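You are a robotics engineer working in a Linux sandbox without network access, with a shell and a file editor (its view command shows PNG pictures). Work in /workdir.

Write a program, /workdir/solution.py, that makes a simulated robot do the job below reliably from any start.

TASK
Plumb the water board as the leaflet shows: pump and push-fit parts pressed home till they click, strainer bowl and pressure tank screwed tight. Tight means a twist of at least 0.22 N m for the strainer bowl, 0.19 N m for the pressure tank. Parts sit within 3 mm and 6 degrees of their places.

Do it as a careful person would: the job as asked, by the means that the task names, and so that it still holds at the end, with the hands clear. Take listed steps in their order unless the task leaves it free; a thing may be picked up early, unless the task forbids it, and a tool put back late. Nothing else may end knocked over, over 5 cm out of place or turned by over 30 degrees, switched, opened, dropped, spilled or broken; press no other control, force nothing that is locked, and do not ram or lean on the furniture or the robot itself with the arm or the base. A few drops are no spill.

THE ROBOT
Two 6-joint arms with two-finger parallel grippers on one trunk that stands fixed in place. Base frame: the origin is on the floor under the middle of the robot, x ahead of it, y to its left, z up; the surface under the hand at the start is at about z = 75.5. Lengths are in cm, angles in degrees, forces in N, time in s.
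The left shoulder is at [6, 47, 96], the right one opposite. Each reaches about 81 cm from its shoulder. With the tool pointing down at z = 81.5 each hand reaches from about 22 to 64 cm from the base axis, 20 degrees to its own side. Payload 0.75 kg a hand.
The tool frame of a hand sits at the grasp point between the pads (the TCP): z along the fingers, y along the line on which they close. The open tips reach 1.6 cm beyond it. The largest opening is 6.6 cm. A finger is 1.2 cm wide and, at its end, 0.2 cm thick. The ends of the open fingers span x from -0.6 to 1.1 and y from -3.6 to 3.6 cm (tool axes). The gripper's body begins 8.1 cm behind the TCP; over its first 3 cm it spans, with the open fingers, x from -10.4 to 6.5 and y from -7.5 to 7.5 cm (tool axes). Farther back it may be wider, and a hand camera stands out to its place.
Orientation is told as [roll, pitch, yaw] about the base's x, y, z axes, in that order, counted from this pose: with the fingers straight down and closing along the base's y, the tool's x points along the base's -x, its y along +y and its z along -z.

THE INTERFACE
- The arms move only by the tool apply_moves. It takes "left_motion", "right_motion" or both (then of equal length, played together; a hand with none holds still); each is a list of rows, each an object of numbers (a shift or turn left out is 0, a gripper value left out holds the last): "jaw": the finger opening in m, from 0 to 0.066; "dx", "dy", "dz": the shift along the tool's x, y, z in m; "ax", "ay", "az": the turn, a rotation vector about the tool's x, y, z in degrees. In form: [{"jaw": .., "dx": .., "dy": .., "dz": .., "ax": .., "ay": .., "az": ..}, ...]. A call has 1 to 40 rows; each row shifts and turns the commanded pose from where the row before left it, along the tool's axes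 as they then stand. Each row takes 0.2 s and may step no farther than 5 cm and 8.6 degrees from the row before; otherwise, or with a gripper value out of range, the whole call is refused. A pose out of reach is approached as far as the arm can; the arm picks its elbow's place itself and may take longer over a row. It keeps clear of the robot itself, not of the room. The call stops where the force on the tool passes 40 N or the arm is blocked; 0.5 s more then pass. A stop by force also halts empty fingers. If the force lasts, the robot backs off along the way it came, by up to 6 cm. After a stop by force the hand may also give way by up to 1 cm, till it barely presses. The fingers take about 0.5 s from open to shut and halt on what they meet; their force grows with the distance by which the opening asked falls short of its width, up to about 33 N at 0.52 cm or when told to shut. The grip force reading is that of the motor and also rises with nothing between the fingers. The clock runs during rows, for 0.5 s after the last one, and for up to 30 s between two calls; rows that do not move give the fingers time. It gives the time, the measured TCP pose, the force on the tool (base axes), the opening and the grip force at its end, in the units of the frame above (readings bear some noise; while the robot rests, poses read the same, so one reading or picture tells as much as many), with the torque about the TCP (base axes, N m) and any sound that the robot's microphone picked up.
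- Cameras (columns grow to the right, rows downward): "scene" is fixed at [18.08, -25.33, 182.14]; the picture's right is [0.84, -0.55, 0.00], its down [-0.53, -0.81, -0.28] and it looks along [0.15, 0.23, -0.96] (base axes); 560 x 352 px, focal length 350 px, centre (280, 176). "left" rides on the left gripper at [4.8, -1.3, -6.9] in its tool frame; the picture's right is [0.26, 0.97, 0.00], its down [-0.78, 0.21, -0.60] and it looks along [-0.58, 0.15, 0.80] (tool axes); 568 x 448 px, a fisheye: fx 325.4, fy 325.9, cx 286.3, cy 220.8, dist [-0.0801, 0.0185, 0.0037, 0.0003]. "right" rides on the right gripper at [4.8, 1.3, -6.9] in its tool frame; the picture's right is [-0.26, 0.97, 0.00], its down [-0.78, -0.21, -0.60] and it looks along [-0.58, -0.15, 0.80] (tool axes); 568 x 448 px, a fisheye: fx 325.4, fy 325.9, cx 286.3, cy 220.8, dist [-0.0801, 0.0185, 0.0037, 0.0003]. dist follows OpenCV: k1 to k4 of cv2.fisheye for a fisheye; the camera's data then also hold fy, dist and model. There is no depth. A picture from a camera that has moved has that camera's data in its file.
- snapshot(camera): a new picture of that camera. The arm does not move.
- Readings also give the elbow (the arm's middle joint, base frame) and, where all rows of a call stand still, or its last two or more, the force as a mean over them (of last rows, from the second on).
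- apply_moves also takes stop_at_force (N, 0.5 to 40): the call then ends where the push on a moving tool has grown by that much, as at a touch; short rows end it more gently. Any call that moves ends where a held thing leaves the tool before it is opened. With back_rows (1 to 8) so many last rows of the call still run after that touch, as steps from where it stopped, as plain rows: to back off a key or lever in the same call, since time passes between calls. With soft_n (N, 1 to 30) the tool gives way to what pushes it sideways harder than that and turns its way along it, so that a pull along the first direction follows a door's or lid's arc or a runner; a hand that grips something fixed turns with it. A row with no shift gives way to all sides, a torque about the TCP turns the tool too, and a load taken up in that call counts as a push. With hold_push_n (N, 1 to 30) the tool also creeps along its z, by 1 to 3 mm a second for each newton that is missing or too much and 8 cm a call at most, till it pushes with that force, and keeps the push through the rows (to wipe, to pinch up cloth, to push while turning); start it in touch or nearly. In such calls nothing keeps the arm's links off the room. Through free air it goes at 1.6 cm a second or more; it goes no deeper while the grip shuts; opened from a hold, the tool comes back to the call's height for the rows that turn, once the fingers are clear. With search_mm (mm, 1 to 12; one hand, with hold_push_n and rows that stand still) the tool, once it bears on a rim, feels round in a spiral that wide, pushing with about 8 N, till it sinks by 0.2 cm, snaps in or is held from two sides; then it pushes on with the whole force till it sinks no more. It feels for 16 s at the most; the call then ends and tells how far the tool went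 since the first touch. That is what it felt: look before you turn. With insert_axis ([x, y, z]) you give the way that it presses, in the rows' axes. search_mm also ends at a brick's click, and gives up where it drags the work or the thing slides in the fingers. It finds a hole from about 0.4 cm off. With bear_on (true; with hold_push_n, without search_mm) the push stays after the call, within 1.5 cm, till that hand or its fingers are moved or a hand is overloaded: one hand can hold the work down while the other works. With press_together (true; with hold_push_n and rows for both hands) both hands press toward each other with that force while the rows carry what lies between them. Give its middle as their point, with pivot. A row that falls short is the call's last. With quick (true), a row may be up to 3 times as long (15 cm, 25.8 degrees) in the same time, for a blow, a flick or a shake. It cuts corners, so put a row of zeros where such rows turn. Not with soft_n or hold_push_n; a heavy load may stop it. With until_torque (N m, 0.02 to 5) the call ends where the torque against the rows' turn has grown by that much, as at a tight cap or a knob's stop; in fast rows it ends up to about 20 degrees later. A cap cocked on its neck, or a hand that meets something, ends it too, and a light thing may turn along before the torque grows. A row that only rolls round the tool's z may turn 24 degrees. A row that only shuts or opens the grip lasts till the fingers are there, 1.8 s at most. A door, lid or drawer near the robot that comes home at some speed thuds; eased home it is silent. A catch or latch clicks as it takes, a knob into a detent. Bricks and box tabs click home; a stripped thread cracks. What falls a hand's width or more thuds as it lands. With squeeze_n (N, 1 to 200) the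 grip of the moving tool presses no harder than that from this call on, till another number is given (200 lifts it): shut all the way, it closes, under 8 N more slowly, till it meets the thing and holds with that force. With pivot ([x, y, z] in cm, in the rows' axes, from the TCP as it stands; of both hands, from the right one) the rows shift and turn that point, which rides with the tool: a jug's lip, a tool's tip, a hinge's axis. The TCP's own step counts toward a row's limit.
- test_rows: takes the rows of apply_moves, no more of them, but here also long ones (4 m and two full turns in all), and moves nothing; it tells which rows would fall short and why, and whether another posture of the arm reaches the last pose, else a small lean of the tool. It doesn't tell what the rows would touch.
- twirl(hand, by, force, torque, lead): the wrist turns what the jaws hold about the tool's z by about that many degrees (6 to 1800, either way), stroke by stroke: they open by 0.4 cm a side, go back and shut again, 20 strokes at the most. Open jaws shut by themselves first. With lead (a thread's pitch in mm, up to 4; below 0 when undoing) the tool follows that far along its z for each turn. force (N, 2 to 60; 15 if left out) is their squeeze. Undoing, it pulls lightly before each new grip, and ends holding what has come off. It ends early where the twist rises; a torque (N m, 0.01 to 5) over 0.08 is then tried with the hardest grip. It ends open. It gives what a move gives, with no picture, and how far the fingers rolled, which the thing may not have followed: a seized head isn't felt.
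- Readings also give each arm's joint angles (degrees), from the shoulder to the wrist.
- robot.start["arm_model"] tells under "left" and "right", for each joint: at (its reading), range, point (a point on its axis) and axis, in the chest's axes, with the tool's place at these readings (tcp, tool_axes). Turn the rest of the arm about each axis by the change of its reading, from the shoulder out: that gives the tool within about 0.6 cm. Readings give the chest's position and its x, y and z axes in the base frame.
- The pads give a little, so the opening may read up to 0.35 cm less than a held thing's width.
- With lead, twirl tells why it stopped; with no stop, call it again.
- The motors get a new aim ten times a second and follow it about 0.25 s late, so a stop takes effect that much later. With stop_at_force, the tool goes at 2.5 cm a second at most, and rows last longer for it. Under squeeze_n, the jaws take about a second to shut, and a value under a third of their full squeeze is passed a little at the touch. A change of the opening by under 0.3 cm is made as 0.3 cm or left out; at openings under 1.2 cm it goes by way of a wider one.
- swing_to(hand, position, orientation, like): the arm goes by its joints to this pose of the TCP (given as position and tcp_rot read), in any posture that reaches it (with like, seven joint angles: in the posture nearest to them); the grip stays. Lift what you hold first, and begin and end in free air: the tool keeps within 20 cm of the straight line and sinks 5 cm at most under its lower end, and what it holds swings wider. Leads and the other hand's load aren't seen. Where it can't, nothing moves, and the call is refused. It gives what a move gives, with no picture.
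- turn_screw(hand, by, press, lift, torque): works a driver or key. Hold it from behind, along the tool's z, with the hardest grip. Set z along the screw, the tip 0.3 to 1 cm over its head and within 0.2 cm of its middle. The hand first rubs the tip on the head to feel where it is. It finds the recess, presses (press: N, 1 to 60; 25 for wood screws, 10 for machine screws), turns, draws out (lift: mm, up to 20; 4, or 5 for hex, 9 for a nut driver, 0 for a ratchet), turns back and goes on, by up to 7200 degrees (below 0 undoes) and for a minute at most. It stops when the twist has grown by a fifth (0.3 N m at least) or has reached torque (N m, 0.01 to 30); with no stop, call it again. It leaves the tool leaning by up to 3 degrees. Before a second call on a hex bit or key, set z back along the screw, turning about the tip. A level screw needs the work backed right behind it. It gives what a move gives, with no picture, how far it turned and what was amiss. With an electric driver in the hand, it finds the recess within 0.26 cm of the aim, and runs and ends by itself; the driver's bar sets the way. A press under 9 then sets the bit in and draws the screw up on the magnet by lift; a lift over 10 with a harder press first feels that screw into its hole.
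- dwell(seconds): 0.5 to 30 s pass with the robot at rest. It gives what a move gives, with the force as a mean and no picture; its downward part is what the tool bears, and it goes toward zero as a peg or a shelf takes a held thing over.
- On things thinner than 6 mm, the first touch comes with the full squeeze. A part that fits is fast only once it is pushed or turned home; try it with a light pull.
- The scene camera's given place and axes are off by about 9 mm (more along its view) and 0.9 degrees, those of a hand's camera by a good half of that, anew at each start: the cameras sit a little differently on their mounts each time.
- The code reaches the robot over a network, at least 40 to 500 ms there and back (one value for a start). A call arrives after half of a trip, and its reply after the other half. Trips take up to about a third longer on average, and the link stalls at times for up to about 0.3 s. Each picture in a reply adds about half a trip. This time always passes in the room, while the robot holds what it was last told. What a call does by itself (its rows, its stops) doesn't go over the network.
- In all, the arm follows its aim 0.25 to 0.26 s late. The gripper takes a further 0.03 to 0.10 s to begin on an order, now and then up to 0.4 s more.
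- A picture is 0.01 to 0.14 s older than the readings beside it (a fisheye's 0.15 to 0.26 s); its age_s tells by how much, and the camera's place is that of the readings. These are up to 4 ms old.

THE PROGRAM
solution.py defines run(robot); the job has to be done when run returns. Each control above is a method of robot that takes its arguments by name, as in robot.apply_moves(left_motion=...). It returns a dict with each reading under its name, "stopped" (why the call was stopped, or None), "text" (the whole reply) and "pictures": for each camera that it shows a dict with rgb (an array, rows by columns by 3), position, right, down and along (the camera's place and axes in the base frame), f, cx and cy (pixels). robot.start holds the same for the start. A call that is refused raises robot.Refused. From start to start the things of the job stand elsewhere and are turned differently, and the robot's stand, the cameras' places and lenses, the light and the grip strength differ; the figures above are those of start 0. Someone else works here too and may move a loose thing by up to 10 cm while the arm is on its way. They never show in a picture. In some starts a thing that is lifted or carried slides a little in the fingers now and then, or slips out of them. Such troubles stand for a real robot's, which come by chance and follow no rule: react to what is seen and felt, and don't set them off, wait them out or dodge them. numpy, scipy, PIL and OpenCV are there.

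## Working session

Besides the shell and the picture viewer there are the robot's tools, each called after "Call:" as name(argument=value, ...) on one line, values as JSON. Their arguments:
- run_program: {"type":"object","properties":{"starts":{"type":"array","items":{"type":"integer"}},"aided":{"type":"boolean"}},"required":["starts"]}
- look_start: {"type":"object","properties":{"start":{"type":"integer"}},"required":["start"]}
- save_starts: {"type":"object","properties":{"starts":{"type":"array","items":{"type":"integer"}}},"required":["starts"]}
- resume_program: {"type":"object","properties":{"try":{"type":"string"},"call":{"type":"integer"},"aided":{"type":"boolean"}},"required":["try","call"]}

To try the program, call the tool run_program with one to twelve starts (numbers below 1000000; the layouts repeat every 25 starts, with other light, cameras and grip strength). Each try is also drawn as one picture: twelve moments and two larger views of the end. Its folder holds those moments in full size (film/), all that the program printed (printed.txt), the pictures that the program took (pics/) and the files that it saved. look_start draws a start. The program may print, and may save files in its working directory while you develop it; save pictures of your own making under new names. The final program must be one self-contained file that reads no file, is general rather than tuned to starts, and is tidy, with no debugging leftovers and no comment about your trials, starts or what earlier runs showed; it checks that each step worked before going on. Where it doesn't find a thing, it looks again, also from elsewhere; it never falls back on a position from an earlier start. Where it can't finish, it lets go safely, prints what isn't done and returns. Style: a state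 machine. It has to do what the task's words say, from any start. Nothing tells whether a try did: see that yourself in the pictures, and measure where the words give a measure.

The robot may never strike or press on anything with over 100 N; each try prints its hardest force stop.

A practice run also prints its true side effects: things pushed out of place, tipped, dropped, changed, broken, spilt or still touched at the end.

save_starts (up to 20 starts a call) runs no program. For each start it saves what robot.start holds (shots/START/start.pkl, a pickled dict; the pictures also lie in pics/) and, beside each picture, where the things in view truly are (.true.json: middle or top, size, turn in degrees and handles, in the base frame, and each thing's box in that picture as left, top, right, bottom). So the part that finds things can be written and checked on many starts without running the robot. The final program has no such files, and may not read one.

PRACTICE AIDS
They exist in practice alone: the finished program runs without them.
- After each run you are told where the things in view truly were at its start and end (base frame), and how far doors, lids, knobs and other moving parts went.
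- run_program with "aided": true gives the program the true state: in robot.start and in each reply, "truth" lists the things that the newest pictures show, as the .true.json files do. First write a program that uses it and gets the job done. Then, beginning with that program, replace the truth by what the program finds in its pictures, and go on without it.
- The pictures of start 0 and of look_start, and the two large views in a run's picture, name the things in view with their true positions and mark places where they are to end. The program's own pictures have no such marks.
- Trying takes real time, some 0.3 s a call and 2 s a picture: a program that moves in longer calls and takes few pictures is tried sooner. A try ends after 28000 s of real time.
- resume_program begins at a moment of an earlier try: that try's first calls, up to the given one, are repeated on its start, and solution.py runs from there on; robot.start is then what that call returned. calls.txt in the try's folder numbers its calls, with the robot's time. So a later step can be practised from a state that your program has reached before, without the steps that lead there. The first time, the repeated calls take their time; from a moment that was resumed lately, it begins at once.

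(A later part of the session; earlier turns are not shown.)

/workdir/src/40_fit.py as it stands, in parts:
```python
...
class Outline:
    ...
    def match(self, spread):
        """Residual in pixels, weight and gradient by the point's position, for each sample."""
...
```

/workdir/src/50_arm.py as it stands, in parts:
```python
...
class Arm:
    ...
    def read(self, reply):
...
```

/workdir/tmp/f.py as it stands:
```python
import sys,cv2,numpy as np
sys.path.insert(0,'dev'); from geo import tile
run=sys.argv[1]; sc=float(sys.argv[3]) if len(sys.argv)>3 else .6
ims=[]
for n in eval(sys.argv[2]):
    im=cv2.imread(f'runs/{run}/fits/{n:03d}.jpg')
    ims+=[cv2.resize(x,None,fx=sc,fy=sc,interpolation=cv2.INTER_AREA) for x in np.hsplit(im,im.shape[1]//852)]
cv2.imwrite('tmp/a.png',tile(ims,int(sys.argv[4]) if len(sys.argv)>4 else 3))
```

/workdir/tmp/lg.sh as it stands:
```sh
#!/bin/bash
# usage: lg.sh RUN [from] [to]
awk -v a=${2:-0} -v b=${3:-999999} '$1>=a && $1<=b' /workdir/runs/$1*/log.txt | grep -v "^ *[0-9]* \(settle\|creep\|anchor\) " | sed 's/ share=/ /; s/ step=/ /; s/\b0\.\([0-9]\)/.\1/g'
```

Call:
run_program(starts=[12,13,14,15,16,17,18,19,20,21,22,23], aided=true)

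```text
start 12: the program crashed; ended at 1090 s after 655 calls; force stops 15, the hardest at 48 N; side effects: water gauge on the floor; picture: runs/034_start12/film.png
truly, at the start (base frame, cm): sealing ring middle [42.8, 34.2, 77.2], turned -86.0 degrees; strainer screen middle [54.2, 50.9, 76.0], turned -127.0 degrees; water pump middle [31.1, -33.1, 77.2], turned -88.0 degrees; strainer bowl middle [35.5, 37.2, 78.6], turned -86.0 degrees; long link pipe middle [43.5, -32.5, 77.0], turned -90.0 degrees; short link pipe middle [60.0, -12.1, 75.0], turned 167.0 degrees; pressure tank middle [56.0, -27.7, 79.0], turned -153.0 degrees; pressure gauge middle [29.8, 8.4, 76.4], turned 127.0 degrees; blanking stop middle [56.9, 20.6, 74.9], turned 111.0 degrees; riser pipe middle [51.1, 29.1, 77.5], turned -86.0 degrees; riser pipe middle [50.4, 39.4, 77.5], turned -86.0 degrees; riser pipe middle [50.8, 34.3, 77.5], turned -86.0 degrees; blue-handled stop valve middle [58.1, 34.8, 79.0], turned -86.0 degrees; red-handled stop valve middle [58.5, 29.6, 79.0], turned -86.0 degrees; green-handled stop valve middle [57.8, 39.9, 79.0], turned -86.0 degrees; parts board middle [47.3, 34.0, 75.9], turned -86.0 degrees
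truly, at the end (base frame, cm): sealing ring middle [42.8, 34.7, 77.2], turned -83.0 degrees; strainer screen middle [35.9, 16.0, 80.2], turned 179.0 degrees; water pump middle [38.5, -3.6, 79.1], turned -90.0 degrees; strainer bowl middle [36.0, 16.0, 80.6], turned 116.0 degrees; long link pipe middle [27.5, 0.2, 76.6], turned 90.0 degrees; short link pipe middle [46.2, -2.1, 76.5], turned 171.0 degrees; pressure tank middle [50.5, -11.5, 85.8], turned -110.0 degrees; blanking stop middle [59.7, 23.0, 74.9], turned 104.0 degrees; riser pipe middle [51.5, 30.0, 77.5], turned -83.0 degrees; riser pipe middle [50.2, 40.4, 77.5], turned -83.0 degrees; riser pipe middle [50.9, 35.2, 77.5], turned -83.0 degrees; blue-handled stop valve middle [58.2, 36.1, 79.0], turned -83.0 degrees; red-handled stop valve middle [59.2, 31.5, 79.0], turned -161.0 degrees; green-handled stop valve middle [57.5, 41.2, 79.0], turned -83.0 degrees; parts board middle [47.4, 34.8, 75.9], turned -83.0 degrees; parts board middle [49.5, -32.5, 75.1], turned -90.0 degrees
Traceback (most recent call last):
  File "/workdir/dev/exp.py", line 19, in run
    try: state=job.step(state)
               ~~~~~~~~^^^^^^^
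  File "/workdir/dev/exp.py", line 5, in step
    nxt=Job.step(self,state)
  File "/workdir/src/70_job.py", line 30, in step
    return state()
  File "/workdir/src/70_job.py", line 79, in survey
    if part not in known and survey.find_part(part) > part.faint + sure:
                             ~~~~~~~~~~~~~~~~^^^^^^
  File "/workdir/src/62_find.py", line 169, in find_part
    found = [(*self.check(part, guess, stiffness((5, 5, 12), (0.8, 0.8, 0.3))), guess) for guess in self.guesses(part, 4)]
                                                                                                    ~~~~~~~~~~~~^^^^^^^^^
  File "/workdir/src/62_find.py", line 95, in guesses
    volumes = [self.volume(tuple(colour)) for colour in colours[low]]
               ~~~~~~~~~~~^^^^^^^^^^^^^^^
  File "/workdir/src/62_find.py", line 73, in volume
    for tones, new, cells, at in self.evidence:
                                 ^^^^^^^^^^^^^
  File "/workdir/src/62_find.py", line 56, in evidence
    depth, colour, trust, index = cast([*self.known, *view.hand], view.position, rays)
                                  ~~~~^^^^^^^^^^^^^^^^^^^^^^^^^^^^^^^^^^^^^^^^^^^^^^^^
  File "/workdir/src/20_solids.py", line 194, in cast
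    towards = body.middle - eye
              ^^^^^^^^^^^
  File "/workdir/src/20_solids.py", line 183, in middle
    return carry(self.pose, self.shape.middle)
  File "/workdir/src/10_math.py", line 79, in carry
    moved = points @ np.swapaxes(poses[..., :3, :3], -1, -2)
                                 ~~~~~^^^^^^^^^^^^^
TypeError: 'NoneType' object is not subscriptable

start 13: the program ran to its end; ended at 1995 s after 1165 calls; force stops 6, the hardest at 40 N; side effects: none; picture: runs/034_start13/film.png
truly, at the start (base frame, cm): sealing ring middle [43.0, 38.0, 77.2], turned -90.0 degrees; strainer screen middle [31.1, 16.7, 76.0], turned -34.0 degrees; water pump middle [33.8, -27.4, 77.2], turned 125.0 degrees; strainer bowl middle [36.0, 41.5, 78.6], turned -90.0 degrees; long link pipe middle [52.0, -33.5, 77.0], turned -77.0 degrees; short link pipe middle [62.7, -11.2, 76.6], turned 19.0 degrees; pressure tank middle [71.6, -32.7, 76.8], turned 7.0 degrees; pressure gauge middle [42.2, 52.3, 76.4], turned 134.0 degrees; blanking stop middle [71.1, 37.3, 74.9], turned 67.0 degrees; riser pipe middle [51.0, 32.3, 77.5], turned -90.0 degrees; riser pipe middle [51.0, 42.7, 77.5], turned -90.0 degrees; riser pipe middle [51.0, 37.5, 77.5], turned -90.0 degrees; blue-handled stop valve middle [58.3, 37.5, 79.0], turned -90.0 degrees; red-handled stop valve middle [58.3, 32.3, 79.0], turned -90.0 degrees; green-handled stop valve middle [58.3, 42.7, 79.0], turned -90.0 degrees; parts board middle [47.5, 37.5, 75.9], turned -90.0 degrees
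truly, at the end (base frame, cm): sealing ring middle [43.2, 38.0, 77.2], turned -89.0 degrees; strainer screen middle [41.0, 21.0, 80.2], turned -46.0 degrees; water pump middle [42.0, -3.7, 79.5], turned -95.0 degrees; strainer bowl middle [41.0, 21.0, 80.6], turned 125.0 degrees; long link pipe middle [39.0, 10.5, 80.5], turned 90.0 degrees; short link pipe middle [51.8, 6.0, 80.5], turned 91.0 degrees; pressure tank middle [55.5, -6.5, 85.3], turned -3.0 degrees; pressure gauge middle [55.5, 0.8, 80.3], turned -125.0 degrees; blanking stop middle [55.5, -12.8, 79.6], turned 4.0 degrees; riser pipe middle [55.5, 22.0, 81.0], turned -104.0 degrees; riser pipe middle [55.5, 16.8, 81.0], turned -124.0 degrees; riser pipe middle [55.5, 11.6, 81.0], turned -114.0 degrees; blue-handled stop valve middle [54.8, 22.0, 85.2], turned -89.0 degrees; red-handled stop valve middle [54.8, 16.8, 85.2], turned -88.0 degrees; green-handled stop valve middle [54.8, 11.6, 85.2], turned -90.0 degrees; parts board middle [47.5, 37.5, 75.9], turned -90.0 degrees
skipped ['pump', 'ring', 'tank'] setbacks [4, 0, 4, 0, 0, 2, 4, 0, 0, 0, 0, 0, 0, 0, 0]

start 14: the program ran to its end; ended at 1349 s after 897 calls; force stops 6, the hardest at 54 N; side effects: none; picture: runs/034_start14/film.png
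truly, at the start (base frame, cm): sealing ring middle [41.9, 36.3, 77.2], turned -88.0 degrees; strainer screen middle [31.5, 17.8, 76.0], turned -6.0 degrees; water pump middle [35.2, -34.1, 77.2], turned 146.0 degrees; strainer bowl middle [34.7, 39.5, 78.6], turned -88.0 degrees; long link pipe middle [52.9, -30.8, 77.0], turned -83.0 degrees; short link pipe middle [68.1, 10.4, 75.0], turned 171.0 degrees; pressure tank middle [72.4, -32.9, 76.8], turned -7.0 degrees; pressure gauge middle [31.6, 26.0, 76.4], turned -55.0 degrees; blanking stop middle [71.5, 31.5, 74.9], turned -119.0 degrees; riser pipe middle [50.1, 30.9, 77.5], turned -88.0 degrees; riser pipe middle [49.7, 41.2, 77.5], turned -88.0 degrees; riser pipe middle [49.9, 36.1, 77.5], turned -88.0 degrees; blue-handled stop valve middle [57.2, 36.3, 79.0], turned -88.0 degrees; red-handled stop valve middle [57.4, 31.1, 79.0], turned -88.0 degrees; green-handled stop valve middle [57.0, 41.5, 79.0], turned -88.0 degrees; parts board middle [46.4, 35.9, 75.9], turned -88.0 degrees
truly, at the end (base frame, cm): sealing ring middle [42.0, 36.3, 77.2], turned -88.0 degrees; strainer screen middle [41.0, 21.0, 80.2], turned 8.0 degrees; water pump middle [43.5, 1.7, 78.7], turned -90.0 degrees; strainer bowl middle [41.0, 21.0, 80.6], turned 157.0 degrees; long link pipe middle [39.0, 10.5, 80.5], turned -90.0 degrees; short link pipe middle [68.1, 10.4, 75.0], turned 171.0 degrees; pressure tank middle [55.5, -6.5, 85.8], turned -149.0 degrees; pressure gauge middle [55.5, 0.8, 80.3], turned 29.0 degrees; blanking stop middle [30.9, 5.6, 74.9], turned -147.0 degrees; riser pipe middle [55.5, 22.0, 81.0], turned -92.0 degrees; riser pipe middle [55.5, 16.8, 81.0], turned -108.0 degrees; riser pipe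 middle [55.5, 11.6, 81.0], turned -118.0 degrees; blue-handled stop valve middle [54.8, 22.0, 85.2], turned -90.0 degrees; red-handled stop valve middle [54.8, 16.8, 85.2], turned -88.0 degrees; green-handled stop valve middle [54.8, 11.6, 85.2], turned -88.0 degrees; parts board middle [46.4, 35.9, 75.9], turned -88.0 degrees
skipped ['ring', 'short link', 'tank', 'stop'] setbacks [0, 0, 4, 0, 4, 0, 4, 4, 0, 0, 0, 0, 0, 0, 1]

start 15: the program ran to its end; ended at 1518 s after 886 calls; force stops 3, the hardest at 48 N; side effects: none; picture: runs/034_start15/film.png
truly, at the start (base frame, cm): sealing ring middle [43.6, 33.2, 77.2], turned -88.0 degrees; strainer screen middle [30.3, -13.9, 76.0], turned -129.0 degrees; water pump middle [35.6, -36.1, 77.2], turned -83.0 degrees; strainer bowl middle [36.5, 36.5, 78.6], turned -88.0 degrees; long link pipe middle [50.4, -39.1, 77.0], turned -72.0 degrees; short link pipe middle [66.6, -18.8, 75.0], turned -115.0 degrees; pressure tank middle [71.1, -38.6, 76.8], turned -7.0 degrees; pressure gauge middle [65.7, 15.4, 76.4], turned -69.0 degrees; blanking stop middle [76.0, 42.0, 74.9], turned 165.0 degrees; riser pipe middle [51.8, 27.7, 77.5], turned -88.0 degrees; riser pipe middle [51.5, 38.1, 77.5], turned -88.0 degrees; riser pipe middle [51.6, 32.9, 77.5], turned -88.0 degrees; blue-handled stop valve middle [59.0, 33.1, 79.0], turned -88.0 degrees; red-handled stop valve middle [59.1, 27.9, 79.0], turned -88.0 degrees; green-handled stop valve middle [58.8, 38.3, 79.0], turned -88.0 degrees; parts board middle [48.1, 32.8, 75.9], turned -88.0 degrees
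truly, at the end (base frame, cm): sealing ring middle [43.6, 33.2, 77.2], turned -94.0 degrees; strainer screen middle [41.0, 16.1, 80.2], turned -31.0 degrees; water pump middle [43.5, -3.3, 78.7], turned -90.0 degrees; strainer bowl middle [41.0, 16.0, 80.6], turned -157.0 degrees; long link pipe middle [39.0, 5.5, 80.5], turned 90.0 degrees; short link pipe middle [51.8, 1.0, 80.5], turned -90.0 degrees; pressure tank middle [55.5, -11.5, 85.3], turned -155.0 degrees; pressure gauge middle [55.5, -4.2, 80.3], turned -97.0 degrees; blanking stop middle [55.5, -17.8, 79.6], turned 108.0 degrees; riser pipe middle [55.5, 17.0, 81.0], turned -88.0 degrees; riser pipe middle [55.5, 11.8, 81.0], turned 164.0 degrees; riser pipe middle [55.5, 6.6, 81.0], turned -32.0 degrees; blue-handled stop valve middle [54.8, 17.0, 85.2], turned -89.0 degrees; red-handled stop valve middle [54.8, 11.8, 85.2], turned -88.0 degrees; green-handled stop valve middle [54.8, 6.6, 85.2], turned -88.0 degrees; parts board middle [48.2, 32.8, 75.9], turned -88.0 degrees
skipped ['ring'] setbacks [0, 0, 4, 2, 0, 0, 1, 1, 0, 0, 0, 0, 0, 0, 0]

start 16: the program ran to its end; ended at 1300 s after 886 calls; force stops 5, the hardest at 49 N; side effects: none; picture: runs/034_start16/film.png
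truly, at the start (base frame, cm): sealing ring middle [49.1, 37.8, 77.2], turned -93.0 degrees; strainer screen middle [32.8, 37.6, 76.0], turned 178.0 degrees; water pump middle [38.7, -31.5, 77.2], turned -83.0 degrees; strainer bowl middle [42.3, 41.6, 78.6], turned -93.0 degrees; long link pipe middle [67.7, -12.4, 75.0], turned 93.0 degrees; short link pipe middle [59.7, -31.6, 77.0], turned -84.0 degrees; pressure tank middle [71.7, -40.1, 76.8], turned -29.0 degrees; pressure gauge middle [31.9, 12.1, 76.4], turned -28.0 degrees; blanking stop middle [37.1, 24.0, 74.9], turned 11.0 degrees; riser pipe middle [56.8, 31.6, 77.5], turned -93.0 degrees; riser pipe middle [57.3, 42.0, 77.5], turned -93.0 degrees; riser pipe middle [57.1, 36.8, 77.5], turned -93.0 degrees; blue-handled stop valve middle [64.4, 36.5, 79.0], turned -93.0 degrees; red-handled stop valve middle [64.1, 31.3, 79.0], turned -93.0 degrees; green-handled stop valve middle [64.7, 41.7, 79.0], turned -93.0 degrees; parts board middle [53.6, 37.0, 75.9], turned -93.0 degrees
truly, at the end (base frame, cm): sealing ring middle [49.2, 37.8, 77.2], turned -93.0 degrees; strainer screen middle [41.0, 16.1, 80.2], turned 156.0 degrees; water pump middle [43.5, -3.3, 78.7], turned -90.0 degrees; strainer bowl middle [41.0, 16.0, 80.6], turned 171.0 degrees; long link pipe middle [39.0, 5.5, 80.5], turned 90.0 degrees; short link pipe middle [51.8, 1.0, 80.5], turned -90.0 degrees; pressure tank middle [55.5, -11.5, 85.8], turned -98.0 degrees; pressure gauge middle [55.5, -4.2, 80.3], turned -108.0 degrees; blanking stop middle [55.5, -17.8, 79.6], turned 69.0 degrees; riser pipe middle [55.5, 17.0, 81.0], turned -107.0 degrees; riser pipe middle [55.5, 11.8, 81.0], turned -124.0 degrees; riser pipe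 middle [55.5, 6.6, 81.0], turned -53.0 degrees; blue-handled stop valve middle [54.8, 17.0, 85.2], turned -90.0 degrees; red-handled stop valve middle [54.8, 11.8, 85.2], turned -90.0 degrees; green-handled stop valve middle [54.8, 6.6, 85.2], turned -88.0 degrees; parts board middle [53.6, 37.0, 75.9], turned -93.0 degrees
skipped ['ring', 'tank'] setbacks [2, 0, 4, 0, 0, 0, 4, 1, 0, 0, 0, 0, 0, 0, 0]

start 17: the program ran to its end; ended at 1435 s after 883 calls; force stops 1, the hardest at 40 N; side effects: none; picture: runs/034_start17/film.png
truly, at the start (base frame, cm): sealing ring middle [45.2, 32.5, 77.2], turned -92.0 degrees; strainer screen middle [69.0, 12.7, 76.0], turned 162.0 degrees; water pump middle [40.7, -36.7, 77.2], turned -94.0 degrees; strainer bowl middle [38.3, 36.2, 78.6], turned -92.0 degrees; long link pipe middle [40.1, -21.6, 75.0], turned -31.0 degrees; short link pipe middle [70.8, -16.0, 75.0], turned 9.0 degrees; pressure tank middle [77.6, -34.3, 76.8], turned 15.0 degrees; pressure gauge middle [51.1, 45.3, 76.4], turned 164.0 degrees; blanking stop middle [36.8, 14.1, 74.9], turned -69.0 degrees; riser pipe middle [53.0, 26.5, 77.5], turned -92.0 degrees; riser pipe middle [53.3, 36.9, 77.5], turned -92.0 degrees; riser pipe middle [53.2, 31.7, 77.5], turned -92.0 degrees; blue-handled stop valve middle [60.5, 31.5, 79.0], turned -92.0 degrees; red-handled stop valve middle [60.4, 26.3, 79.0], turned -92.0 degrees; green-handled stop valve middle [60.7, 36.7, 79.0], turned -92.0 degrees; parts board middle [49.7, 31.8, 75.9], turned -92.0 degrees
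truly, at the end (base frame, cm): sealing ring middle [45.0, 32.6, 77.2], turned -93.0 degrees; strainer screen middle [46.1, 16.0, 80.2], turned 96.0 degrees; water pump middle [48.5, -3.3, 78.7], turned -90.0 degrees; strainer bowl middle [46.0, 16.0, 80.6], turned 149.0 degrees; long link pipe middle [58.3, 54.0, 76.6], turned 180.0 degrees; short link pipe middle [56.7, 1.0, 80.5], turned 90.0 degrees; pressure tank middle [77.6, -34.3, 76.8], turned 15.0 degrees; pressure gauge middle [60.5, -4.2, 80.3], turned 117.0 degrees; blanking stop middle [60.5, -17.8, 79.6], turned 31.0 degrees; riser pipe middle [60.5, 17.0, 81.0], turned -101.0 degrees; riser pipe middle [60.5, 11.8, 81.0], turned -52.0 degrees; riser pipe middle [60.5, 6.6, 81.0], turned -49.0 degrees; blue-handled stop valve middle [59.8, 17.0, 85.2], turned -89.0 degrees; red-handled stop valve middle [59.8, 11.8, 85.2], turned -88.0 degrees; green-handled stop valve middle [59.8, 6.6, 85.2], turned -93.0 degrees; parts board middle [49.6, 31.9, 75.9], turned -91.0 degrees
skipped ['ring', 'long link', 'tank'] setbacks [0, 0, 4, 1, 1, 4, 4, 0, 1, 0, 0, 0, 0, 0, 0]

start 18: the program ran to its end; ended at 1747 s after 1096 calls; force stops 2, the hardest at 40 N; side effects: none; picture: runs/034_start18/film.png
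truly, at the start (base frame, cm): sealing ring middle [42.4, 18.4, 77.2], turned -88.0 degrees; strainer screen middle [59.6, 30.5, 76.0], turned 145.0 degrees; water pump middle [35.5, -44.5, 77.2], turned -83.0 degrees; strainer bowl middle [35.3, 21.7, 78.6], turned -88.0 degrees; long link pipe middle [47.7, -47.7, 77.0], turned -94.0 degrees; short link pipe middle [69.0, -42.9, 75.0], turned 32.0 degrees; pressure tank middle [72.6, -25.9, 76.8], turned 175.0 degrees; pressure gauge middle [41.9, 33.3, 76.4], turned -71.0 degrees; blanking stop middle [70.8, 17.1, 74.9], turned 68.0 degrees; riser pipe middle [50.6, 13.0, 77.5], turned -88.0 degrees; riser pipe middle [50.2, 23.4, 77.5], turned -88.0 degrees; riser pipe middle [50.4, 18.2, 77.5], turned -88.0 degrees; blue-handled stop valve middle [57.8, 18.5, 79.0], turned -88.0 degrees; red-handled stop valve middle [58.0, 13.3, 79.0], turned -88.0 degrees; green-handled stop valve middle [57.6, 23.7, 79.0], turned -88.0 degrees; parts board middle [46.9, 18.1, 75.9], turned -88.0 degrees
truly, at the end (base frame, cm): sealing ring middle [42.1, 18.5, 77.2], turned -87.0 degrees; strainer screen middle [41.0, 1.0, 80.2], turned 88.0 degrees; water pump middle [43.5, -18.3, 78.7], turned -90.0 degrees; strainer bowl middle [41.0, 1.0, 80.6], turned 85.0 degrees; long link pipe middle [39.0, -9.5, 80.5], turned -90.0 degrees; short link pipe middle [51.8, -14.0, 80.5], turned -90.0 degrees; pressure tank middle [55.5, -26.5, 85.3], turned 65.0 degrees; pressure gauge middle [41.9, 33.3, 76.4], turned -71.0 degrees; blanking stop middle [70.8, 17.1, 74.9], turned 68.0 degrees; riser pipe middle [55.5, 2.0, 81.0], turned -62.0 degrees; riser pipe middle [55.5, -3.2, 81.0], turned -60.0 degrees; riser pipe middle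 [55.5, -8.4, 81.0], turned -151.0 degrees; blue-handled stop valve middle [54.8, 2.0, 85.2], turned -87.0 degrees; red-handled stop valve middle [54.8, -3.2, 85.2], turned -93.0 degrees; green-handled stop valve middle [54.8, -8.4, 85.2], turned -93.0 degrees; parts board middle [53.6, -48.1, 75.1], turned -94.0 degrees
skipped ['ring', 'bowl', 'stop', 'gauge'] setbacks [1, 0, 4, 4, 0, 0, 0, 4, 4, 3, 1, 0, 0, 0, 0]

start 19: the program ran to its end; ended at 1352 s after 831 calls; force stops 1, the hardest at 40 N; side effects: none; picture: runs/034_start19/film.png
truly, at the start (base frame, cm): sealing ring middle [44.4, 37.1, 77.2], turned -91.0 degrees; strainer screen middle [57.9, 54.6, 76.0], turned 132.0 degrees; water pump middle [42.4, -31.8, 77.2], turned 95.0 degrees; strainer bowl middle [37.5, 40.7, 78.6], turned -91.0 degrees; long link pipe middle [54.4, -30.2, 77.0], turned -88.0 degrees; short link pipe middle [58.2, -15.8, 76.6], turned 117.0 degrees; pressure tank middle [74.7, -31.9, 77.1], turned -60.0 degrees; pressure gauge middle [29.3, 12.9, 76.4], turned -43.0 degrees; blanking stop middle [29.2, 29.4, 74.9], turned -43.0 degrees; riser pipe middle [52.2, 31.2, 77.5], turned -91.0 degrees; riser pipe middle [52.5, 41.6, 77.5], turned -91.0 degrees; riser pipe middle [52.4, 36.4, 77.5], turned -91.0 degrees; blue-handled stop valve middle [59.7, 36.2, 79.0], turned -91.0 degrees; red-handled stop valve middle [59.6, 31.0, 79.0], turned -91.0 degrees; green-handled stop valve middle [59.8, 41.4, 79.0], turned -91.0 degrees; parts board middle [48.9, 36.5, 75.9], turned -91.0 degrees
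truly, at the end (base frame, cm): sealing ring middle [44.4, 37.1, 77.2], turned -84.0 degrees; water pump middle [43.5, 1.7, 78.7], turned -90.0 degrees; strainer bowl middle [41.0, 21.0, 80.6], turned 173.0 degrees; long link pipe middle [32.1, 2.5, 76.6], turned -90.0 degrees; short link pipe middle [51.7, 6.0, 80.5], turned 90.0 degrees; pressure tank middle [55.5, -6.5, 85.3], turned -83.0 degrees; pressure gauge middle [55.5, 0.8, 80.3], turned 127.0 degrees; blanking stop middle [55.5, -12.8, 79.6], turned -57.0 degrees; riser pipe middle [55.5, 22.0, 81.0], turned -103.0 degrees; riser pipe middle [55.5, 16.8, 81.0], turned -115.0 degrees; riser pipe middle [55.5, 11.6, 81.0], turned -109.0 degrees; blue-handled stop valve middle [54.8, 22.0, 85.2], turned -92.0 degrees; red-handled stop valve middle [54.8, 16.8, 85.2], turned -90.0 degrees; green-handled stop valve middle [54.8, 11.6, 85.2], turned -89.0 degrees; parts board middle [48.8, 36.5, 75.9], turned -91.0 degrees; parts board middle [60.3, -30.1, 75.1], turned -88.0 degrees
skipped ['ring', 'long link'] setbacks [0, 0, 4, 0, 0, 4, 2, 0, 0, 0, 0, 0, 0, 0, 0]

start 20: the program ran to its end; ended at 1798 s after 1030 calls; force stops 2, the hardest at 40 N; side effects: none; picture: runs/034_start20/film.png
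truly, at the start (base frame, cm): sealing ring middle [43.0, 38.0, 77.2], turned -90.0 degrees; strainer screen middle [40.8, 53.7, 76.0], turned -140.0 degrees; water pump middle [37.0, -27.9, 77.2], turned -68.0 degrees; strainer bowl middle [36.0, 41.5, 78.6], turned -90.0 degrees; long link pipe middle [51.9, -32.8, 77.0], turned -78.0 degrees; short link pipe middle [66.1, -11.4, 75.0], turned 152.0 degrees; pressure tank middle [72.0, -35.2, 76.8], turned 1.0 degrees; pressure gauge middle [60.6, 50.4, 76.4], turned 171.0 degrees; blanking stop middle [31.4, 15.5, 74.9], turned -16.0 degrees; riser pipe middle [51.0, 32.3, 77.5], turned -90.0 degrees; riser pipe middle [51.0, 42.7, 77.5], turned -90.0 degrees; riser pipe middle [51.0, 37.5, 77.5], turned -90.0 degrees; blue-handled stop valve middle [58.3, 37.5, 79.0], turned -90.0 degrees; red-handled stop valve middle [58.3, 32.3, 79.0], turned -90.0 degrees; green-handled stop valve middle [58.3, 42.7, 79.0], turned -90.0 degrees; parts board middle [47.5, 37.5, 75.9], turned -90.0 degrees
truly, at the end (base frame, cm): sealing ring middle [43.3, 37.7, 77.2], turned -97.0 degrees; strainer screen middle [41.0, 21.0, 80.2], turned 172.0 degrees; water pump middle [43.5, 1.7, 78.7], turned -90.0 degrees; strainer bowl middle [41.0, 21.0, 80.6], turned 86.0 degrees; long link pipe middle [39.0, 10.5, 80.5], turned 90.0 degrees; short link pipe middle [51.8, 6.0, 80.5], turned 91.0 degrees; pressure tank middle [55.5, -6.5, 85.3], turned -91.0 degrees; pressure gauge middle [55.5, 0.8, 80.3], turned 170.0 degrees; blanking stop middle [55.5, -12.8, 79.6], turned -49.0 degrees; riser pipe middle [55.5, 22.0, 81.0], turned -96.0 degrees; riser pipe middle [55.5, 16.8, 81.0], turned -118.0 degrees; riser pipe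 middle [55.5, 11.6, 81.0], turned -40.0 degrees; blue-handled stop valve middle [54.8, 22.0, 85.2], turned -89.0 degrees; red-handled stop valve middle [54.8, 16.8, 85.2], turned -90.0 degrees; green-handled stop valve middle [54.8, 11.6, 85.2], turned -87.0 degrees; parts board middle [47.5, 37.5, 75.9], turned -90.0 degrees
skipped ['ring'] setbacks [1, 0, 4, 0, 0, 0, 2, 2, 0, 0, 0, 0, 0, 0, 0]

start 21: the program ran to its end; ended at 1920 s after 1093 calls; force stops 2, the hardest at 42 N; side effects: none; picture: runs/034_start21/film.png
truly, at the start (base frame, cm): sealing ring middle [41.4, 17.8, 77.2], turned -85.0 degrees; strainer screen middle [70.8, -19.1, 76.0], turned 80.0 degrees; water pump middle [36.5, -48.3, 77.2], turned -90.0 degrees; strainer bowl middle [34.2, 20.7, 78.6], turned -85.0 degrees; long link pipe middle [51.0, -51.8, 77.0], turned -80.0 degrees; short link pipe middle [59.3, -45.8, 77.0], turned -80.0 degrees; pressure tank middle [71.1, -36.4, 76.8], turned 151.0 degrees; pressure gauge middle [68.1, 6.9, 76.4], turned -28.0 degrees; blanking stop middle [60.8, 31.7, 74.9], turned 49.0 degrees; riser pipe middle [49.9, 12.8, 77.5], turned -85.0 degrees; riser pipe middle [49.0, 23.2, 77.5], turned -85.0 degrees; riser pipe middle [49.4, 18.0, 77.5], turned -85.0 degrees; blue-handled stop valve middle [56.8, 18.6, 79.0], turned -85.0 degrees; red-handled stop valve middle [57.2, 13.4, 79.0], turned -85.0 degrees; green-handled stop valve middle [56.3, 23.8, 79.0], turned -85.0 degrees; parts board middle [45.9, 17.7, 75.9], turned -85.0 degrees
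truly, at the end (base frame, cm): sealing ring middle [41.5, 17.9, 77.2], turned -84.0 degrees; strainer screen middle [41.0, 1.0, 80.2], turned 150.0 degrees; water pump middle [43.5, -18.3, 78.7], turned -90.0 degrees; strainer bowl middle [41.0, 1.0, 80.6], turned -11.0 degrees; long link pipe middle [39.0, -9.5, 80.5], turned 90.0 degrees; short link pipe middle [51.7, -14.0, 80.5], turned -90.0 degrees; pressure tank middle [55.5, -26.5, 85.3], turned -21.0 degrees; pressure gauge middle [68.1, 6.9, 76.4], turned -28.0 degrees; blanking stop middle [55.5, -32.8, 79.6], turned 40.0 degrees; riser pipe middle [55.5, 2.0, 81.0], turned -126.0 degrees; riser pipe middle [55.5, -3.2, 81.0], turned 177.0 degrees; riser pipe middle [55.5, -8.4, 81.0], turned -148.0 degrees; blue-handled stop valve middle [54.8, 2.0, 85.2], turned -90.0 degrees; red-handled stop valve middle [54.8, -3.2, 85.2], turned -91.0 degrees; green-handled stop valve middle [54.8, -8.4, 85.2], turned -92.0 degrees; parts board middle [56.8, -50.8, 75.1], turned -80.0 degrees
skipped ['ring', 'gauge'] setbacks [0, 0, 4, 1, 0, 0, 2, 0, 4, 3, 0, 0, 0, 0, 0]

start 22: the program ran to its end; ended at 1318 s after 770 calls; force stops 5, the hardest at 51 N; side effects: none; picture: runs/034_start22/film.png
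truly, at the start (base frame, cm): sealing ring middle [43.0, 38.0, 77.2], turned -90.0 degrees; strainer screen middle [64.3, 21.9, 76.0], turned -146.0 degrees; water pump middle [35.4, -31.7, 77.2], turned 174.0 degrees; strainer bowl middle [36.0, 41.5, 78.6], turned -90.0 degrees; long link pipe middle [35.9, -17.1, 75.0], turned -28.0 degrees; short link pipe middle [64.9, -15.1, 75.0], turned 26.0 degrees; pressure tank middle [67.2, -29.8, 76.8], turned -5.0 degrees; pressure gauge middle [39.1, 54.2, 76.4], turned -74.0 degrees; blanking stop middle [62.8, 16.1, 74.9], turned -39.0 degrees; riser pipe middle [51.0, 32.3, 77.5], turned -90.0 degrees; riser pipe middle [51.0, 42.7, 77.5], turned -90.0 degrees; riser pipe middle [51.0, 37.5, 77.5], turned -90.0 degrees; blue-handled stop valve middle [58.3, 37.5, 79.0], turned -90.0 degrees; red-handled stop valve middle [58.3, 32.3, 79.0], turned -90.0 degrees; green-handled stop valve middle [58.3, 42.7, 79.0], turned -90.0 degrees; parts board middle [47.5, 37.5, 75.9], turned -90.0 degrees
truly, at the end (base frame, cm): sealing ring middle [42.8, 37.9, 77.2], turned -91.0 degrees; strainer screen middle [41.0, 21.0, 80.2], turned 128.0 degrees; water pump middle [43.5, 1.7, 78.7], turned -90.0 degrees; strainer bowl middle [41.0, 21.0, 80.6], turned -178.0 degrees; long link pipe middle [39.0, 10.5, 80.5], turned 90.0 degrees; short link pipe middle [51.7, 6.0, 80.5], turned -90.0 degrees; pressure tank middle [55.5, -6.5, 85.8], turned 156.0 degrees; pressure gauge middle [55.5, 0.8, 80.3], turned 32.0 degrees; blanking stop middle [55.5, -12.8, 79.6], turned -65.0 degrees; riser pipe middle [55.5, 22.0, 81.0], turned -99.0 degrees; riser pipe middle [55.5, 16.8, 81.0], turned -113.0 degrees; riser pipe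 middle [55.5, 11.6, 81.0], turned -123.0 degrees; blue-handled stop valve middle [54.8, 22.0, 85.2], turned -89.0 degrees; red-handled stop valve middle [54.8, 16.8, 85.2], turned -89.0 degrees; green-handled stop valve middle [54.8, 11.6, 85.2], turned -89.0 degrees; parts board middle [47.4, 37.5, 75.9], turned -90.0 degrees
skipped ['ring', 'tank'] setbacks [0, 0, 4, 0, 0, 0, 4, 1, 0, 1, 0, 0, 0, 0, 0]

start 23: the program ran to its end; ended at 1492 s after 1004 calls; force stops 8, the hardest at 47 N; side effects: none; picture: runs/034_start23/film.png
truly, at the start (base frame, cm): sealing ring middle [48.0, 33.0, 77.2], turned -90.0 degrees; strainer screen middle [48.7, 44.8, 76.0], turned -31.0 degrees; water pump middle [37.8, -33.0, 77.2], turned 90.0 degrees; strainer bowl middle [41.0, 36.5, 78.6], turned -90.0 degrees; long link pipe middle [52.5, -34.4, 77.0], turned -87.0 degrees; short link pipe middle [69.2, -18.5, 75.0], turned 147.0 degrees; pressure tank middle [62.7, -37.8, 81.9], turned -87.0 degrees; pressure gauge middle [41.4, 50.2, 76.4], turned 175.0 degrees; blanking stop middle [57.4, 22.1, 74.9], turned -141.0 degrees; riser pipe middle [56.0, 27.3, 77.5], turned -90.0 degrees; riser pipe middle [56.0, 37.7, 77.5], turned -90.0 degrees; riser pipe middle [56.0, 32.5, 77.5], turned -90.0 degrees; blue-handled stop valve middle [63.3, 32.5, 79.0], turned -90.0 degrees; red-handled stop valve middle [63.3, 27.3, 79.0], turned -90.0 degrees; green-handled stop valve middle [63.3, 37.7, 79.0], turned -90.0 degrees; parts board middle [58.5, -34.1, 75.1], turned -87.0 degrees
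truly, at the end (base frame, cm): sealing ring middle [48.0, 33.0, 77.2], turned -90.0 degrees; strainer screen middle [46.0, 16.0, 80.2], turned -168.0 degrees; water pump middle [46.2, -8.0, 79.5], turned -82.0 degrees; strainer bowl middle [46.0, 16.0, 80.6], turned 103.0 degrees; long link pipe middle [44.0, 5.5, 80.5], turned -90.0 degrees; short link pipe middle [56.7, 1.0, 80.5], turned -90.0 degrees; pressure tank middle [60.5, -11.5, 85.8], turned -152.0 degrees; pressure gauge middle [60.5, -4.2, 80.3], turned 97.0 degrees; blanking stop middle [57.4, 22.1, 74.9], turned -141.0 degrees; riser pipe middle [60.5, 17.0, 81.0], turned -112.0 degrees; riser pipe middle [60.5, 11.8, 81.0], turned 179.0 degrees; riser pipe middle [60.5, 6.6, 81.0], turned -31.0 degrees; blue-handled stop valve middle [59.8, 17.0, 85.2], turned -92.0 degrees; red-handled stop valve middle [59.8, 11.8, 85.2], turned -91.0 degrees; green-handled stop valve middle [59.8, 6.6, 85.2], turned -88.0 degrees; parts board middle [52.5, 32.5, 75.9], turned -90.0 degrees
skipped ['pump', 'ring', 'tank', 'stop'] setbacks [4, 2, 4, 0, 2, 2, 4, 4, 1, 0, 0, 0, 0, 0, 0]
```

```bash
cd /workdir && cat > tmp/tr.py <<'EOF'
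import sys,glob,re,collections
run=sys.argv[1]; only=sys.argv[2] if len(sys.argv)>2 else ''; excl=sys.argv[3].split(',') if len(sys.argv)>3 else []
for d in sorted(glob.glob(f'runs/{run}_start*'),key=lambda d:int(d.split('start')[1])):
    st=''; out=[]
    try: L=open(d+'/log.txt').read().split('\n')
    except Exception: continue
    for l in L:
        m=re.match(r' *(\d+) == (\w+) (.*?) t=',l)
        if m: st=(m[3],m[2])
        m=re.match(r' *(\d+) (TROUBLE|CRASH) (.*)',l)
        if m and only in st[0] and st[0] not in excl:
            t=m[3].replace('the ','').replace(st[0],'').replace('  ',' ').strip()[:70]
            if out and out[-1][1:3]==[st,t]: out[-1][3]+=1
            else: out.append([m[1],st,t,1])
    print(d.split('start')[1]+':',' | '.join(f"{n} {s[0]}/{s[1]}: {t}"+(f' x{c}' if c>1 else '') for n,s,t,c in out))
EOF
python3 tmp/tr.py 034 '' ring
```

```text
12: 1038 pump/press: did not click | 1040 pump/lift: right arm stopped in row 22 (right hand): force on tool passed its lim | 1104 pump/enter: right arm stopped in row 3 (right hand): force on tool passed its limi | 1106 pump/lift: right arm stopped in row 12 (right hand): force on tool passed its lim | 1324 short link/enter: left arm stopped in row 3 (left hand): force on tool passed its limit  | 1339 short link/enter: left arm stopped in row 2 (left hand): held thing left tool; commanded | 1375 short link/survey: left arm fell short x2 | 1422 long link/align: left arm fell short x4 | 1521 tank/enter: right arm fell short | 1525 tank/lift: right arm stopped in row 7 (right hand): force on tool passed its limi | 1529 tank/lift: right arm stopped in row 8 (right hand): force on tool passed its limi | 1533 tank/lift: right arm stopped in row 10 (right hand): force on tool passed its lim | 1549 stop/pick: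 fingers met something at | 1567 stop/pick: left arm ped in row 13 (left hand): force on tool passed its limit at  | 1585 stop/pick: left arm ped in row 12 (left hand): force on tool passed its limit at  | 1601 stop/pick: left arm ped in row 9 (left hand): force on tool passed its limit at 4 | 1608 gauge/pick: is not in its place | 1655 gauge/survey: Traceback (most recent call last):
13: 1051 pump/press: did not click | 1053 pump/lift: right arm stopped in row 24 (right hand): arm was blocked; commanded p x2 | 1057 pump/lift: right arm stopped in row 23 (right hand): force on tool passed its lim | 1321 long link/press: did not click | 1533 tank/enter: does not go in x2 | 1837 tank/screw: right arm stopped in row 5 (right hand): force on tool passed its limi
14: 1186 short link/pick: no grip on is in reach x4 | 1424 tank/enter: does not go in | 1470 tank/enter: right arm stopped in row 3 (right hand): force on tool passed its limi | 1496 tank/enter: right arm stopped in row 10 (right hand): force on tool passed its lim | 1512 stop/pick: left arm ped in row 3 (left hand): force on tool passed its limit at 4 | 1538 stop/pick: fingers met something at | 1589 stop/pick: right arm ped in row 1 (right hand): force on tool passed its limit at | 1814 blue valve/pick: is not in its place
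15: 1167 bowl/enter: left arm stopped in row 3 (left hand): force on tool passed its limit  | 1215 bowl/enter: left arm stopped in row 4 (left hand): force on tool passed its limit  | 1562 stop/hand_over: right arm ped in row 3 (right hand): force on tool passed its limit at
16: 1032 pump/press: did not click | 1034 pump/lift: right arm stopped in row 23 (right hand): arm was blocked; commanded p | 1482 tank/enter: does not go in | 1524 tank/enter: right arm stopped in row 1 (right hand): force on tool passed its limi | 1550 tank/enter: right arm stopped in row 10 (right hand): force on tool passed its lim | 1560 stop/pick: is not in its place
17: 1164 bowl/enter: left arm stopped in row 3 (left hand): force on tool passed its limit  | 1220 short link/pick: a straight move is out of reach | 1353 long link/press: did not click | 1357 long link/align: left arm stopped in row 2 (left hand): held thing left tool; commanded | 1403 long link/press: did not click | 1424 long link/press: left arm fell short | 1440 tank/pick: no grip on is in reach x4
18: 1003 pump/pick: is not in its place | 1198 bowl/screw: a straight move is out of reach | 1199 bowl/regrip: no clear route for left arm | 1201 bowl/locate: left arm stopped in row 3 (left hand): force on tool passed its limit  | 1245 bowl/pick: is not in its place | 1505 stop/pick: no grip on is in reach x4 | 1539 gauge/pick: no grip on is in reach | 1590 gauge/pick: has not been seen x2 | 1670 gauge/pick: no grip on is in reach | 1704 green riser/press: did not click | 1708 green riser/lift: left arm stopped in row 22 (left hand): force on tool passed its limit | 1830 red riser/enter: a straight move is out of reach
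19: 1246 long link/align: no clear route for left arm x4 | 1469 tank/screw: right arm stopped in row 7 (right hand): force on tool passed its limi
20: 1003 pump/pick: is not in its place | 1431 tank/enter: right arm fell short | 1675 stop/press: did not click x2
21: 1153 bowl/enter: a straight move is out of reach | 1438 tank/enter: does not go in x2 | 1780 gauge/pick: no grip on is in reach x4 | 1852 green riser/press: did not click | 1856 green riser/align: left arm stopped in row 2 (left hand): force on tool passed its limit 
22: 1348 tank/enter: right arm fell short | 1352 tank/lift: right arm stopped in row 22 (right hand): force on tool passed its lim | 1356 tank/lift: right arm stopped in row 21 (right hand): force on tool passed its lim | 1374 stop/hand_over: no clear route for right arm | 1475 green riser/pick: left arm stopped in row 2 (left hand): force on tool passed its limit 
23: 1096 pump/enter: right arm stopped in row 1 (right hand): force on tool passed its limi | 1098 pump/lift: right arm stopped in row 24 (right hand): arm was blocked; commanded p x3 | 1108 screen/pick: is not in its place | 1221 screen/enter: does not go in | 1435 short link/press: did not click | 1526 long link/press: did not click | 1621 tank/enter: right arm fell short | 1625 tank/lift: right arm fell short | 1629 tank/lift: right arm stopped in row 7 (right hand): force on tool passed its limi | 1633 tank/lift: right arm stopped in row 11 (right hand): force on tool passed its lim | 1637 stop/pick: no grip on is in reach x4
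```

```bash
cd /workdir && python3 tmp/tr.py 034 ring | cut -c1-260 | head -5; grep -n "== pick ring" runs/034_start13/log.txt | head -2; grep -h "left the tool" runs/034_start13/moves.txt | head -3 | cut -c1-400
```

```text
12: 1159 ring/lift: left arm stopped in row 9 (left hand): held thing left tool; commanded | 1183 ring/settle_in: does not lie in its seat | 1194 ring/pick: no grip on is in reach x2
13: 1136 ring/lift: left arm stopped in row 9 (left hand): held thing left tool; commanded | 1150 ring/pick: no grip on is in reach x3
14: 1074 ring/lift: left arm stopped in row 10 (left hand): held thing left tool; commande | 1097 ring/settle_in: does not lie in its seat | 1110 ring/pick: no grip on is in reach x2
15: 1083 ring/lift: left arm stopped in row 8 (left hand): held thing left tool; commanded | 1085 ring/lift: left arm stopped in row 6 (left hand): held thing left tool; commanded | 1099 ring/pick: no grip on is in reach x2
16: 1109 ring/lift: left arm stopped in row 9 (left hand): held thing left tool; commanded | 1133 ring/settle_in: does not lie in its seat | 1144 ring/pick: no grip on is in reach x2
144:1121 == pick ring t=199.60 cpu=5.95 real=05:01:49
166:1150 == pick ring t=247.10 cpu=8.05 real=05:03:33
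1136 left 16 t222.1 [43.64, 38.15, 79.37] F[6.6, -1.5, 1.0] T[0.09, 0.31, 0.0] w4.64 g0.1 stopped in row 9 (left hand): the held thing left the tool; the commanded pose is now the measured one {"left joints allow a turn about the tool's z of": [170.0, -170.0], 'stops so far': '6, the hardest at 40 N', 'stopped in row 9 (left hand)': 'the held thing left the tool; the commanded pose is now the meas
```

```bash
cd /workdir && tmp/lg.sh 034_start13 1121 1150 | cut -c1-250; awk '$1>=1128 && $1<=1140' runs/034_start13/moves.txt | cut -c1-150; ls runs/034_start13/pics | awk -F_ '$1>=120 && $1<=145' | grep png
```

```text
1121 spot .97 n=72 [.06 1.28 .02 -.16 .06 .19] pic=23 err=[.06 .21 .09] tilt 1.3/0
1121 rests h=.19 xy=[-.16 .06] tilt=[.06 1.28 .02] F=[-.30 1.00 -7.20] T=[-.21 -.33 -.03] w=3.42 s=
1121 == done screen t=199.60 cpu=5.94 real=05:01:49
1121 == choose screen t=199.60 cpu=5.94 real=05:01:49
1121 == pick ring t=199.60 cpu=5.95 real=05:01:49
1121 take left handle=Handle(middle=(0, 0, .2), axis=array([0., 0., 1.]), diameter=5.0, bite=.7, cost=0, use=0, slide=0, slant=(-4, 4), play=1.4) at=[43.33 38.14 77.20] tilt=.10
1123 spot 1.00 n=78 [-.02 .03 .18 -.08 .05 -.11] pic=24 err=[.26 .19 -.10] tilt .1/0
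1125 spot .99 n=79 [-.05 .08 .00 -.00 .01 .06] pic=25 err=[.26 .21 -.04] tilt .2/0
1135 gripped miss=[.04 .60 -.15 .02 -.07 -.05] width=4.83 wanted=5.00 lean=.00 tilt=.65 q=[12.25 27.07 110.40 2.82 44.88 2.30]
1135 == lift ring t=219.20 cpu=6.69 real=05:02:29
1136 TROUBLE the left arm stopped in row 9 (left hand): the held thing left the tool; the commanded pose is now the measured one 
1136 == recover ring t=222.10 cpu=6.71 real=05:02:38
1139 == locate ring t=227.80 cpu=6.73 real=05:02:47
1150 located .92 [43.47 38.09 76.44] 
1150 == choose ring t=247.10 cpu=8.05 real=05:03:33
1150 == pick ring t=247.10 cpu=8.05 real=05:03:33
1150 TROUBLE no grip on the ring is in reach 
1150 == recover ring t=247.10 cpu=8.69 real=05:03:34
1150 == locate ring t=247.10 cpu=8.69 real=05:03:34
1128 left 1 t209.7 [43.44, 37.99, 80.67] F[2.9, -1.9, 3.7] T[0.07, 0.38, 0.04] w6.43 g0.0 None {"left joints allow a turn about the tool's z of": [170
1129 left 1 t210.8 [43.35, 38.1, 80.57] F[3.9, -1.1, 2.8] T[0.06, 0.41, 0.03] w6.43 g0.1 None {"left joints allow a turn about the tool's z of": [170.
1130 left 5 t212.6 [43.22, 38.19, 79.34] F[2.5, -1.8, 4.6] T[0.11, 0.39, -0.03] w6.43 g0.0 None {"left joints allow a turn about the tool's z of": [17
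1131 left 2 t213.9 [43.22, 38.31, 78.51] F[-0.3, 1.0, 4.5] T[0.01, 0.39, 0.03] w6.43 g0.1 None {"left joints allow a turn about the tool's z of": [170
1132 left 2 t215.1 [43.24, 38.12, 77.9] F[0.3, 0.4, 3.7] T[0.07, 0.37, 0.0] w6.43 g0.0 None {"left joints allow a turn about the tool's z of": [170.0,
1133 left 2 t216.5 [43.28, 38.12, 77.93] F[-11.2, 1.1, 2.1] T[-0.02, -0.35, -0.03] w6.43 g0.2 None {"left joints allow a turn about the tool's z of": 
1134 left 1 t217.5 [43.39, 38.14, 77.97] F[-9.6, 1.4, 2.1] T[-0.08, -0.2, -0.04] w6.43 g0.1 None {"left joints allow a turn about the tool's z of": [1
1135 left 2 t219.2 [43.43, 38.17, 77.97] F[-5.8, 0.6, 2.7] T[-0.03, -0.16, 0.05] w4.83 g18.3 None {"left joints allow a turn about the tool's z of": [
1136 left 16 t222.1 [43.64, 38.15, 79.37] F[6.6, -1.5, 1.0] T[0.09, 0.31, 0.0] w4.64 g0.1 stopped in row 9 (left hand): the held thing left the tool; 
1137 left 2 t223.3 [43.62, 38.16, 79.36] F[5.6, -0.7, -0.2] T[0.08, 0.35, -0.02] w4.64 g0.0 None {"left joints allow a turn about the tool's z of": [1
1138 left 2 t224.8 [43.53, 38.15, 79.38] F[-6.3, 1.0, -0.4] T[-0.08, -0.3, -0.01] w5.73 g0.1 None {"left joints allow a turn about the tool's z of": [
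1139 left 11 t227.8 [43.69, 38.21, 83.32] F[-0.5, -0.2, -8.1] T[-0.1, -0.37, 0.03] w5.73 g0.0 None {"left joints allow a turn about the tool's z of": 
1140 left 3 t229.2 [41.36, 39.97, 92.51] F[-0.2, -1.0, -7.1] T[-0.02, -0.35, -0.01] w6.59 g0.0 None {"left joints allow a turn about the tool's z of":
124_left.png
125_right.png
```

```bash
cd /workdir && ls runs/034_start13/pics | head -60 | tr '\n' ' '; head -3 runs/034_start13/calls.txt; python3 tmp/f.py 034_start13 '[24,25]' 0.9 2
```

```text
000_left.json 000_left.png 000_right.json 000_right.png 000_scene.json 000_scene.png 003_right.json 003_right.png 006_right.json 006_right.png 015_right.json 015_right.png 020_right.json 020_right.png 022_left.json 022_left.png 024_right.json 024_right.png 025_left.json 025_left.png 082_left.json 082_left.png 085_left.json 085_left.png 096_left.json 096_left.png 099_left.json 099_left.png 1012_left.json 1012_left.png 1014_left.json 1014_left.png 101_right.json 101_right.png 1023_left.json 1023_left.png 1026_left.json 1026_left.png 1027_right.json 1027_right.png 1030_left.json 1030_left.png 1031_right.json 1031_right.png 104_left.json 104_left.png 1053_left.json 1053_left.png 1055_left.json 1055_left.png 105_right.json 105_right.png 1063_left.json 1063_left.png 1066_left.json 1066_left.png 1067_right.json 1067_right.png 1071_left.json 1071_left.png 1 2.8 s apply_moves
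2 3.8 s swing_to
3 4.2 s snapshot
```

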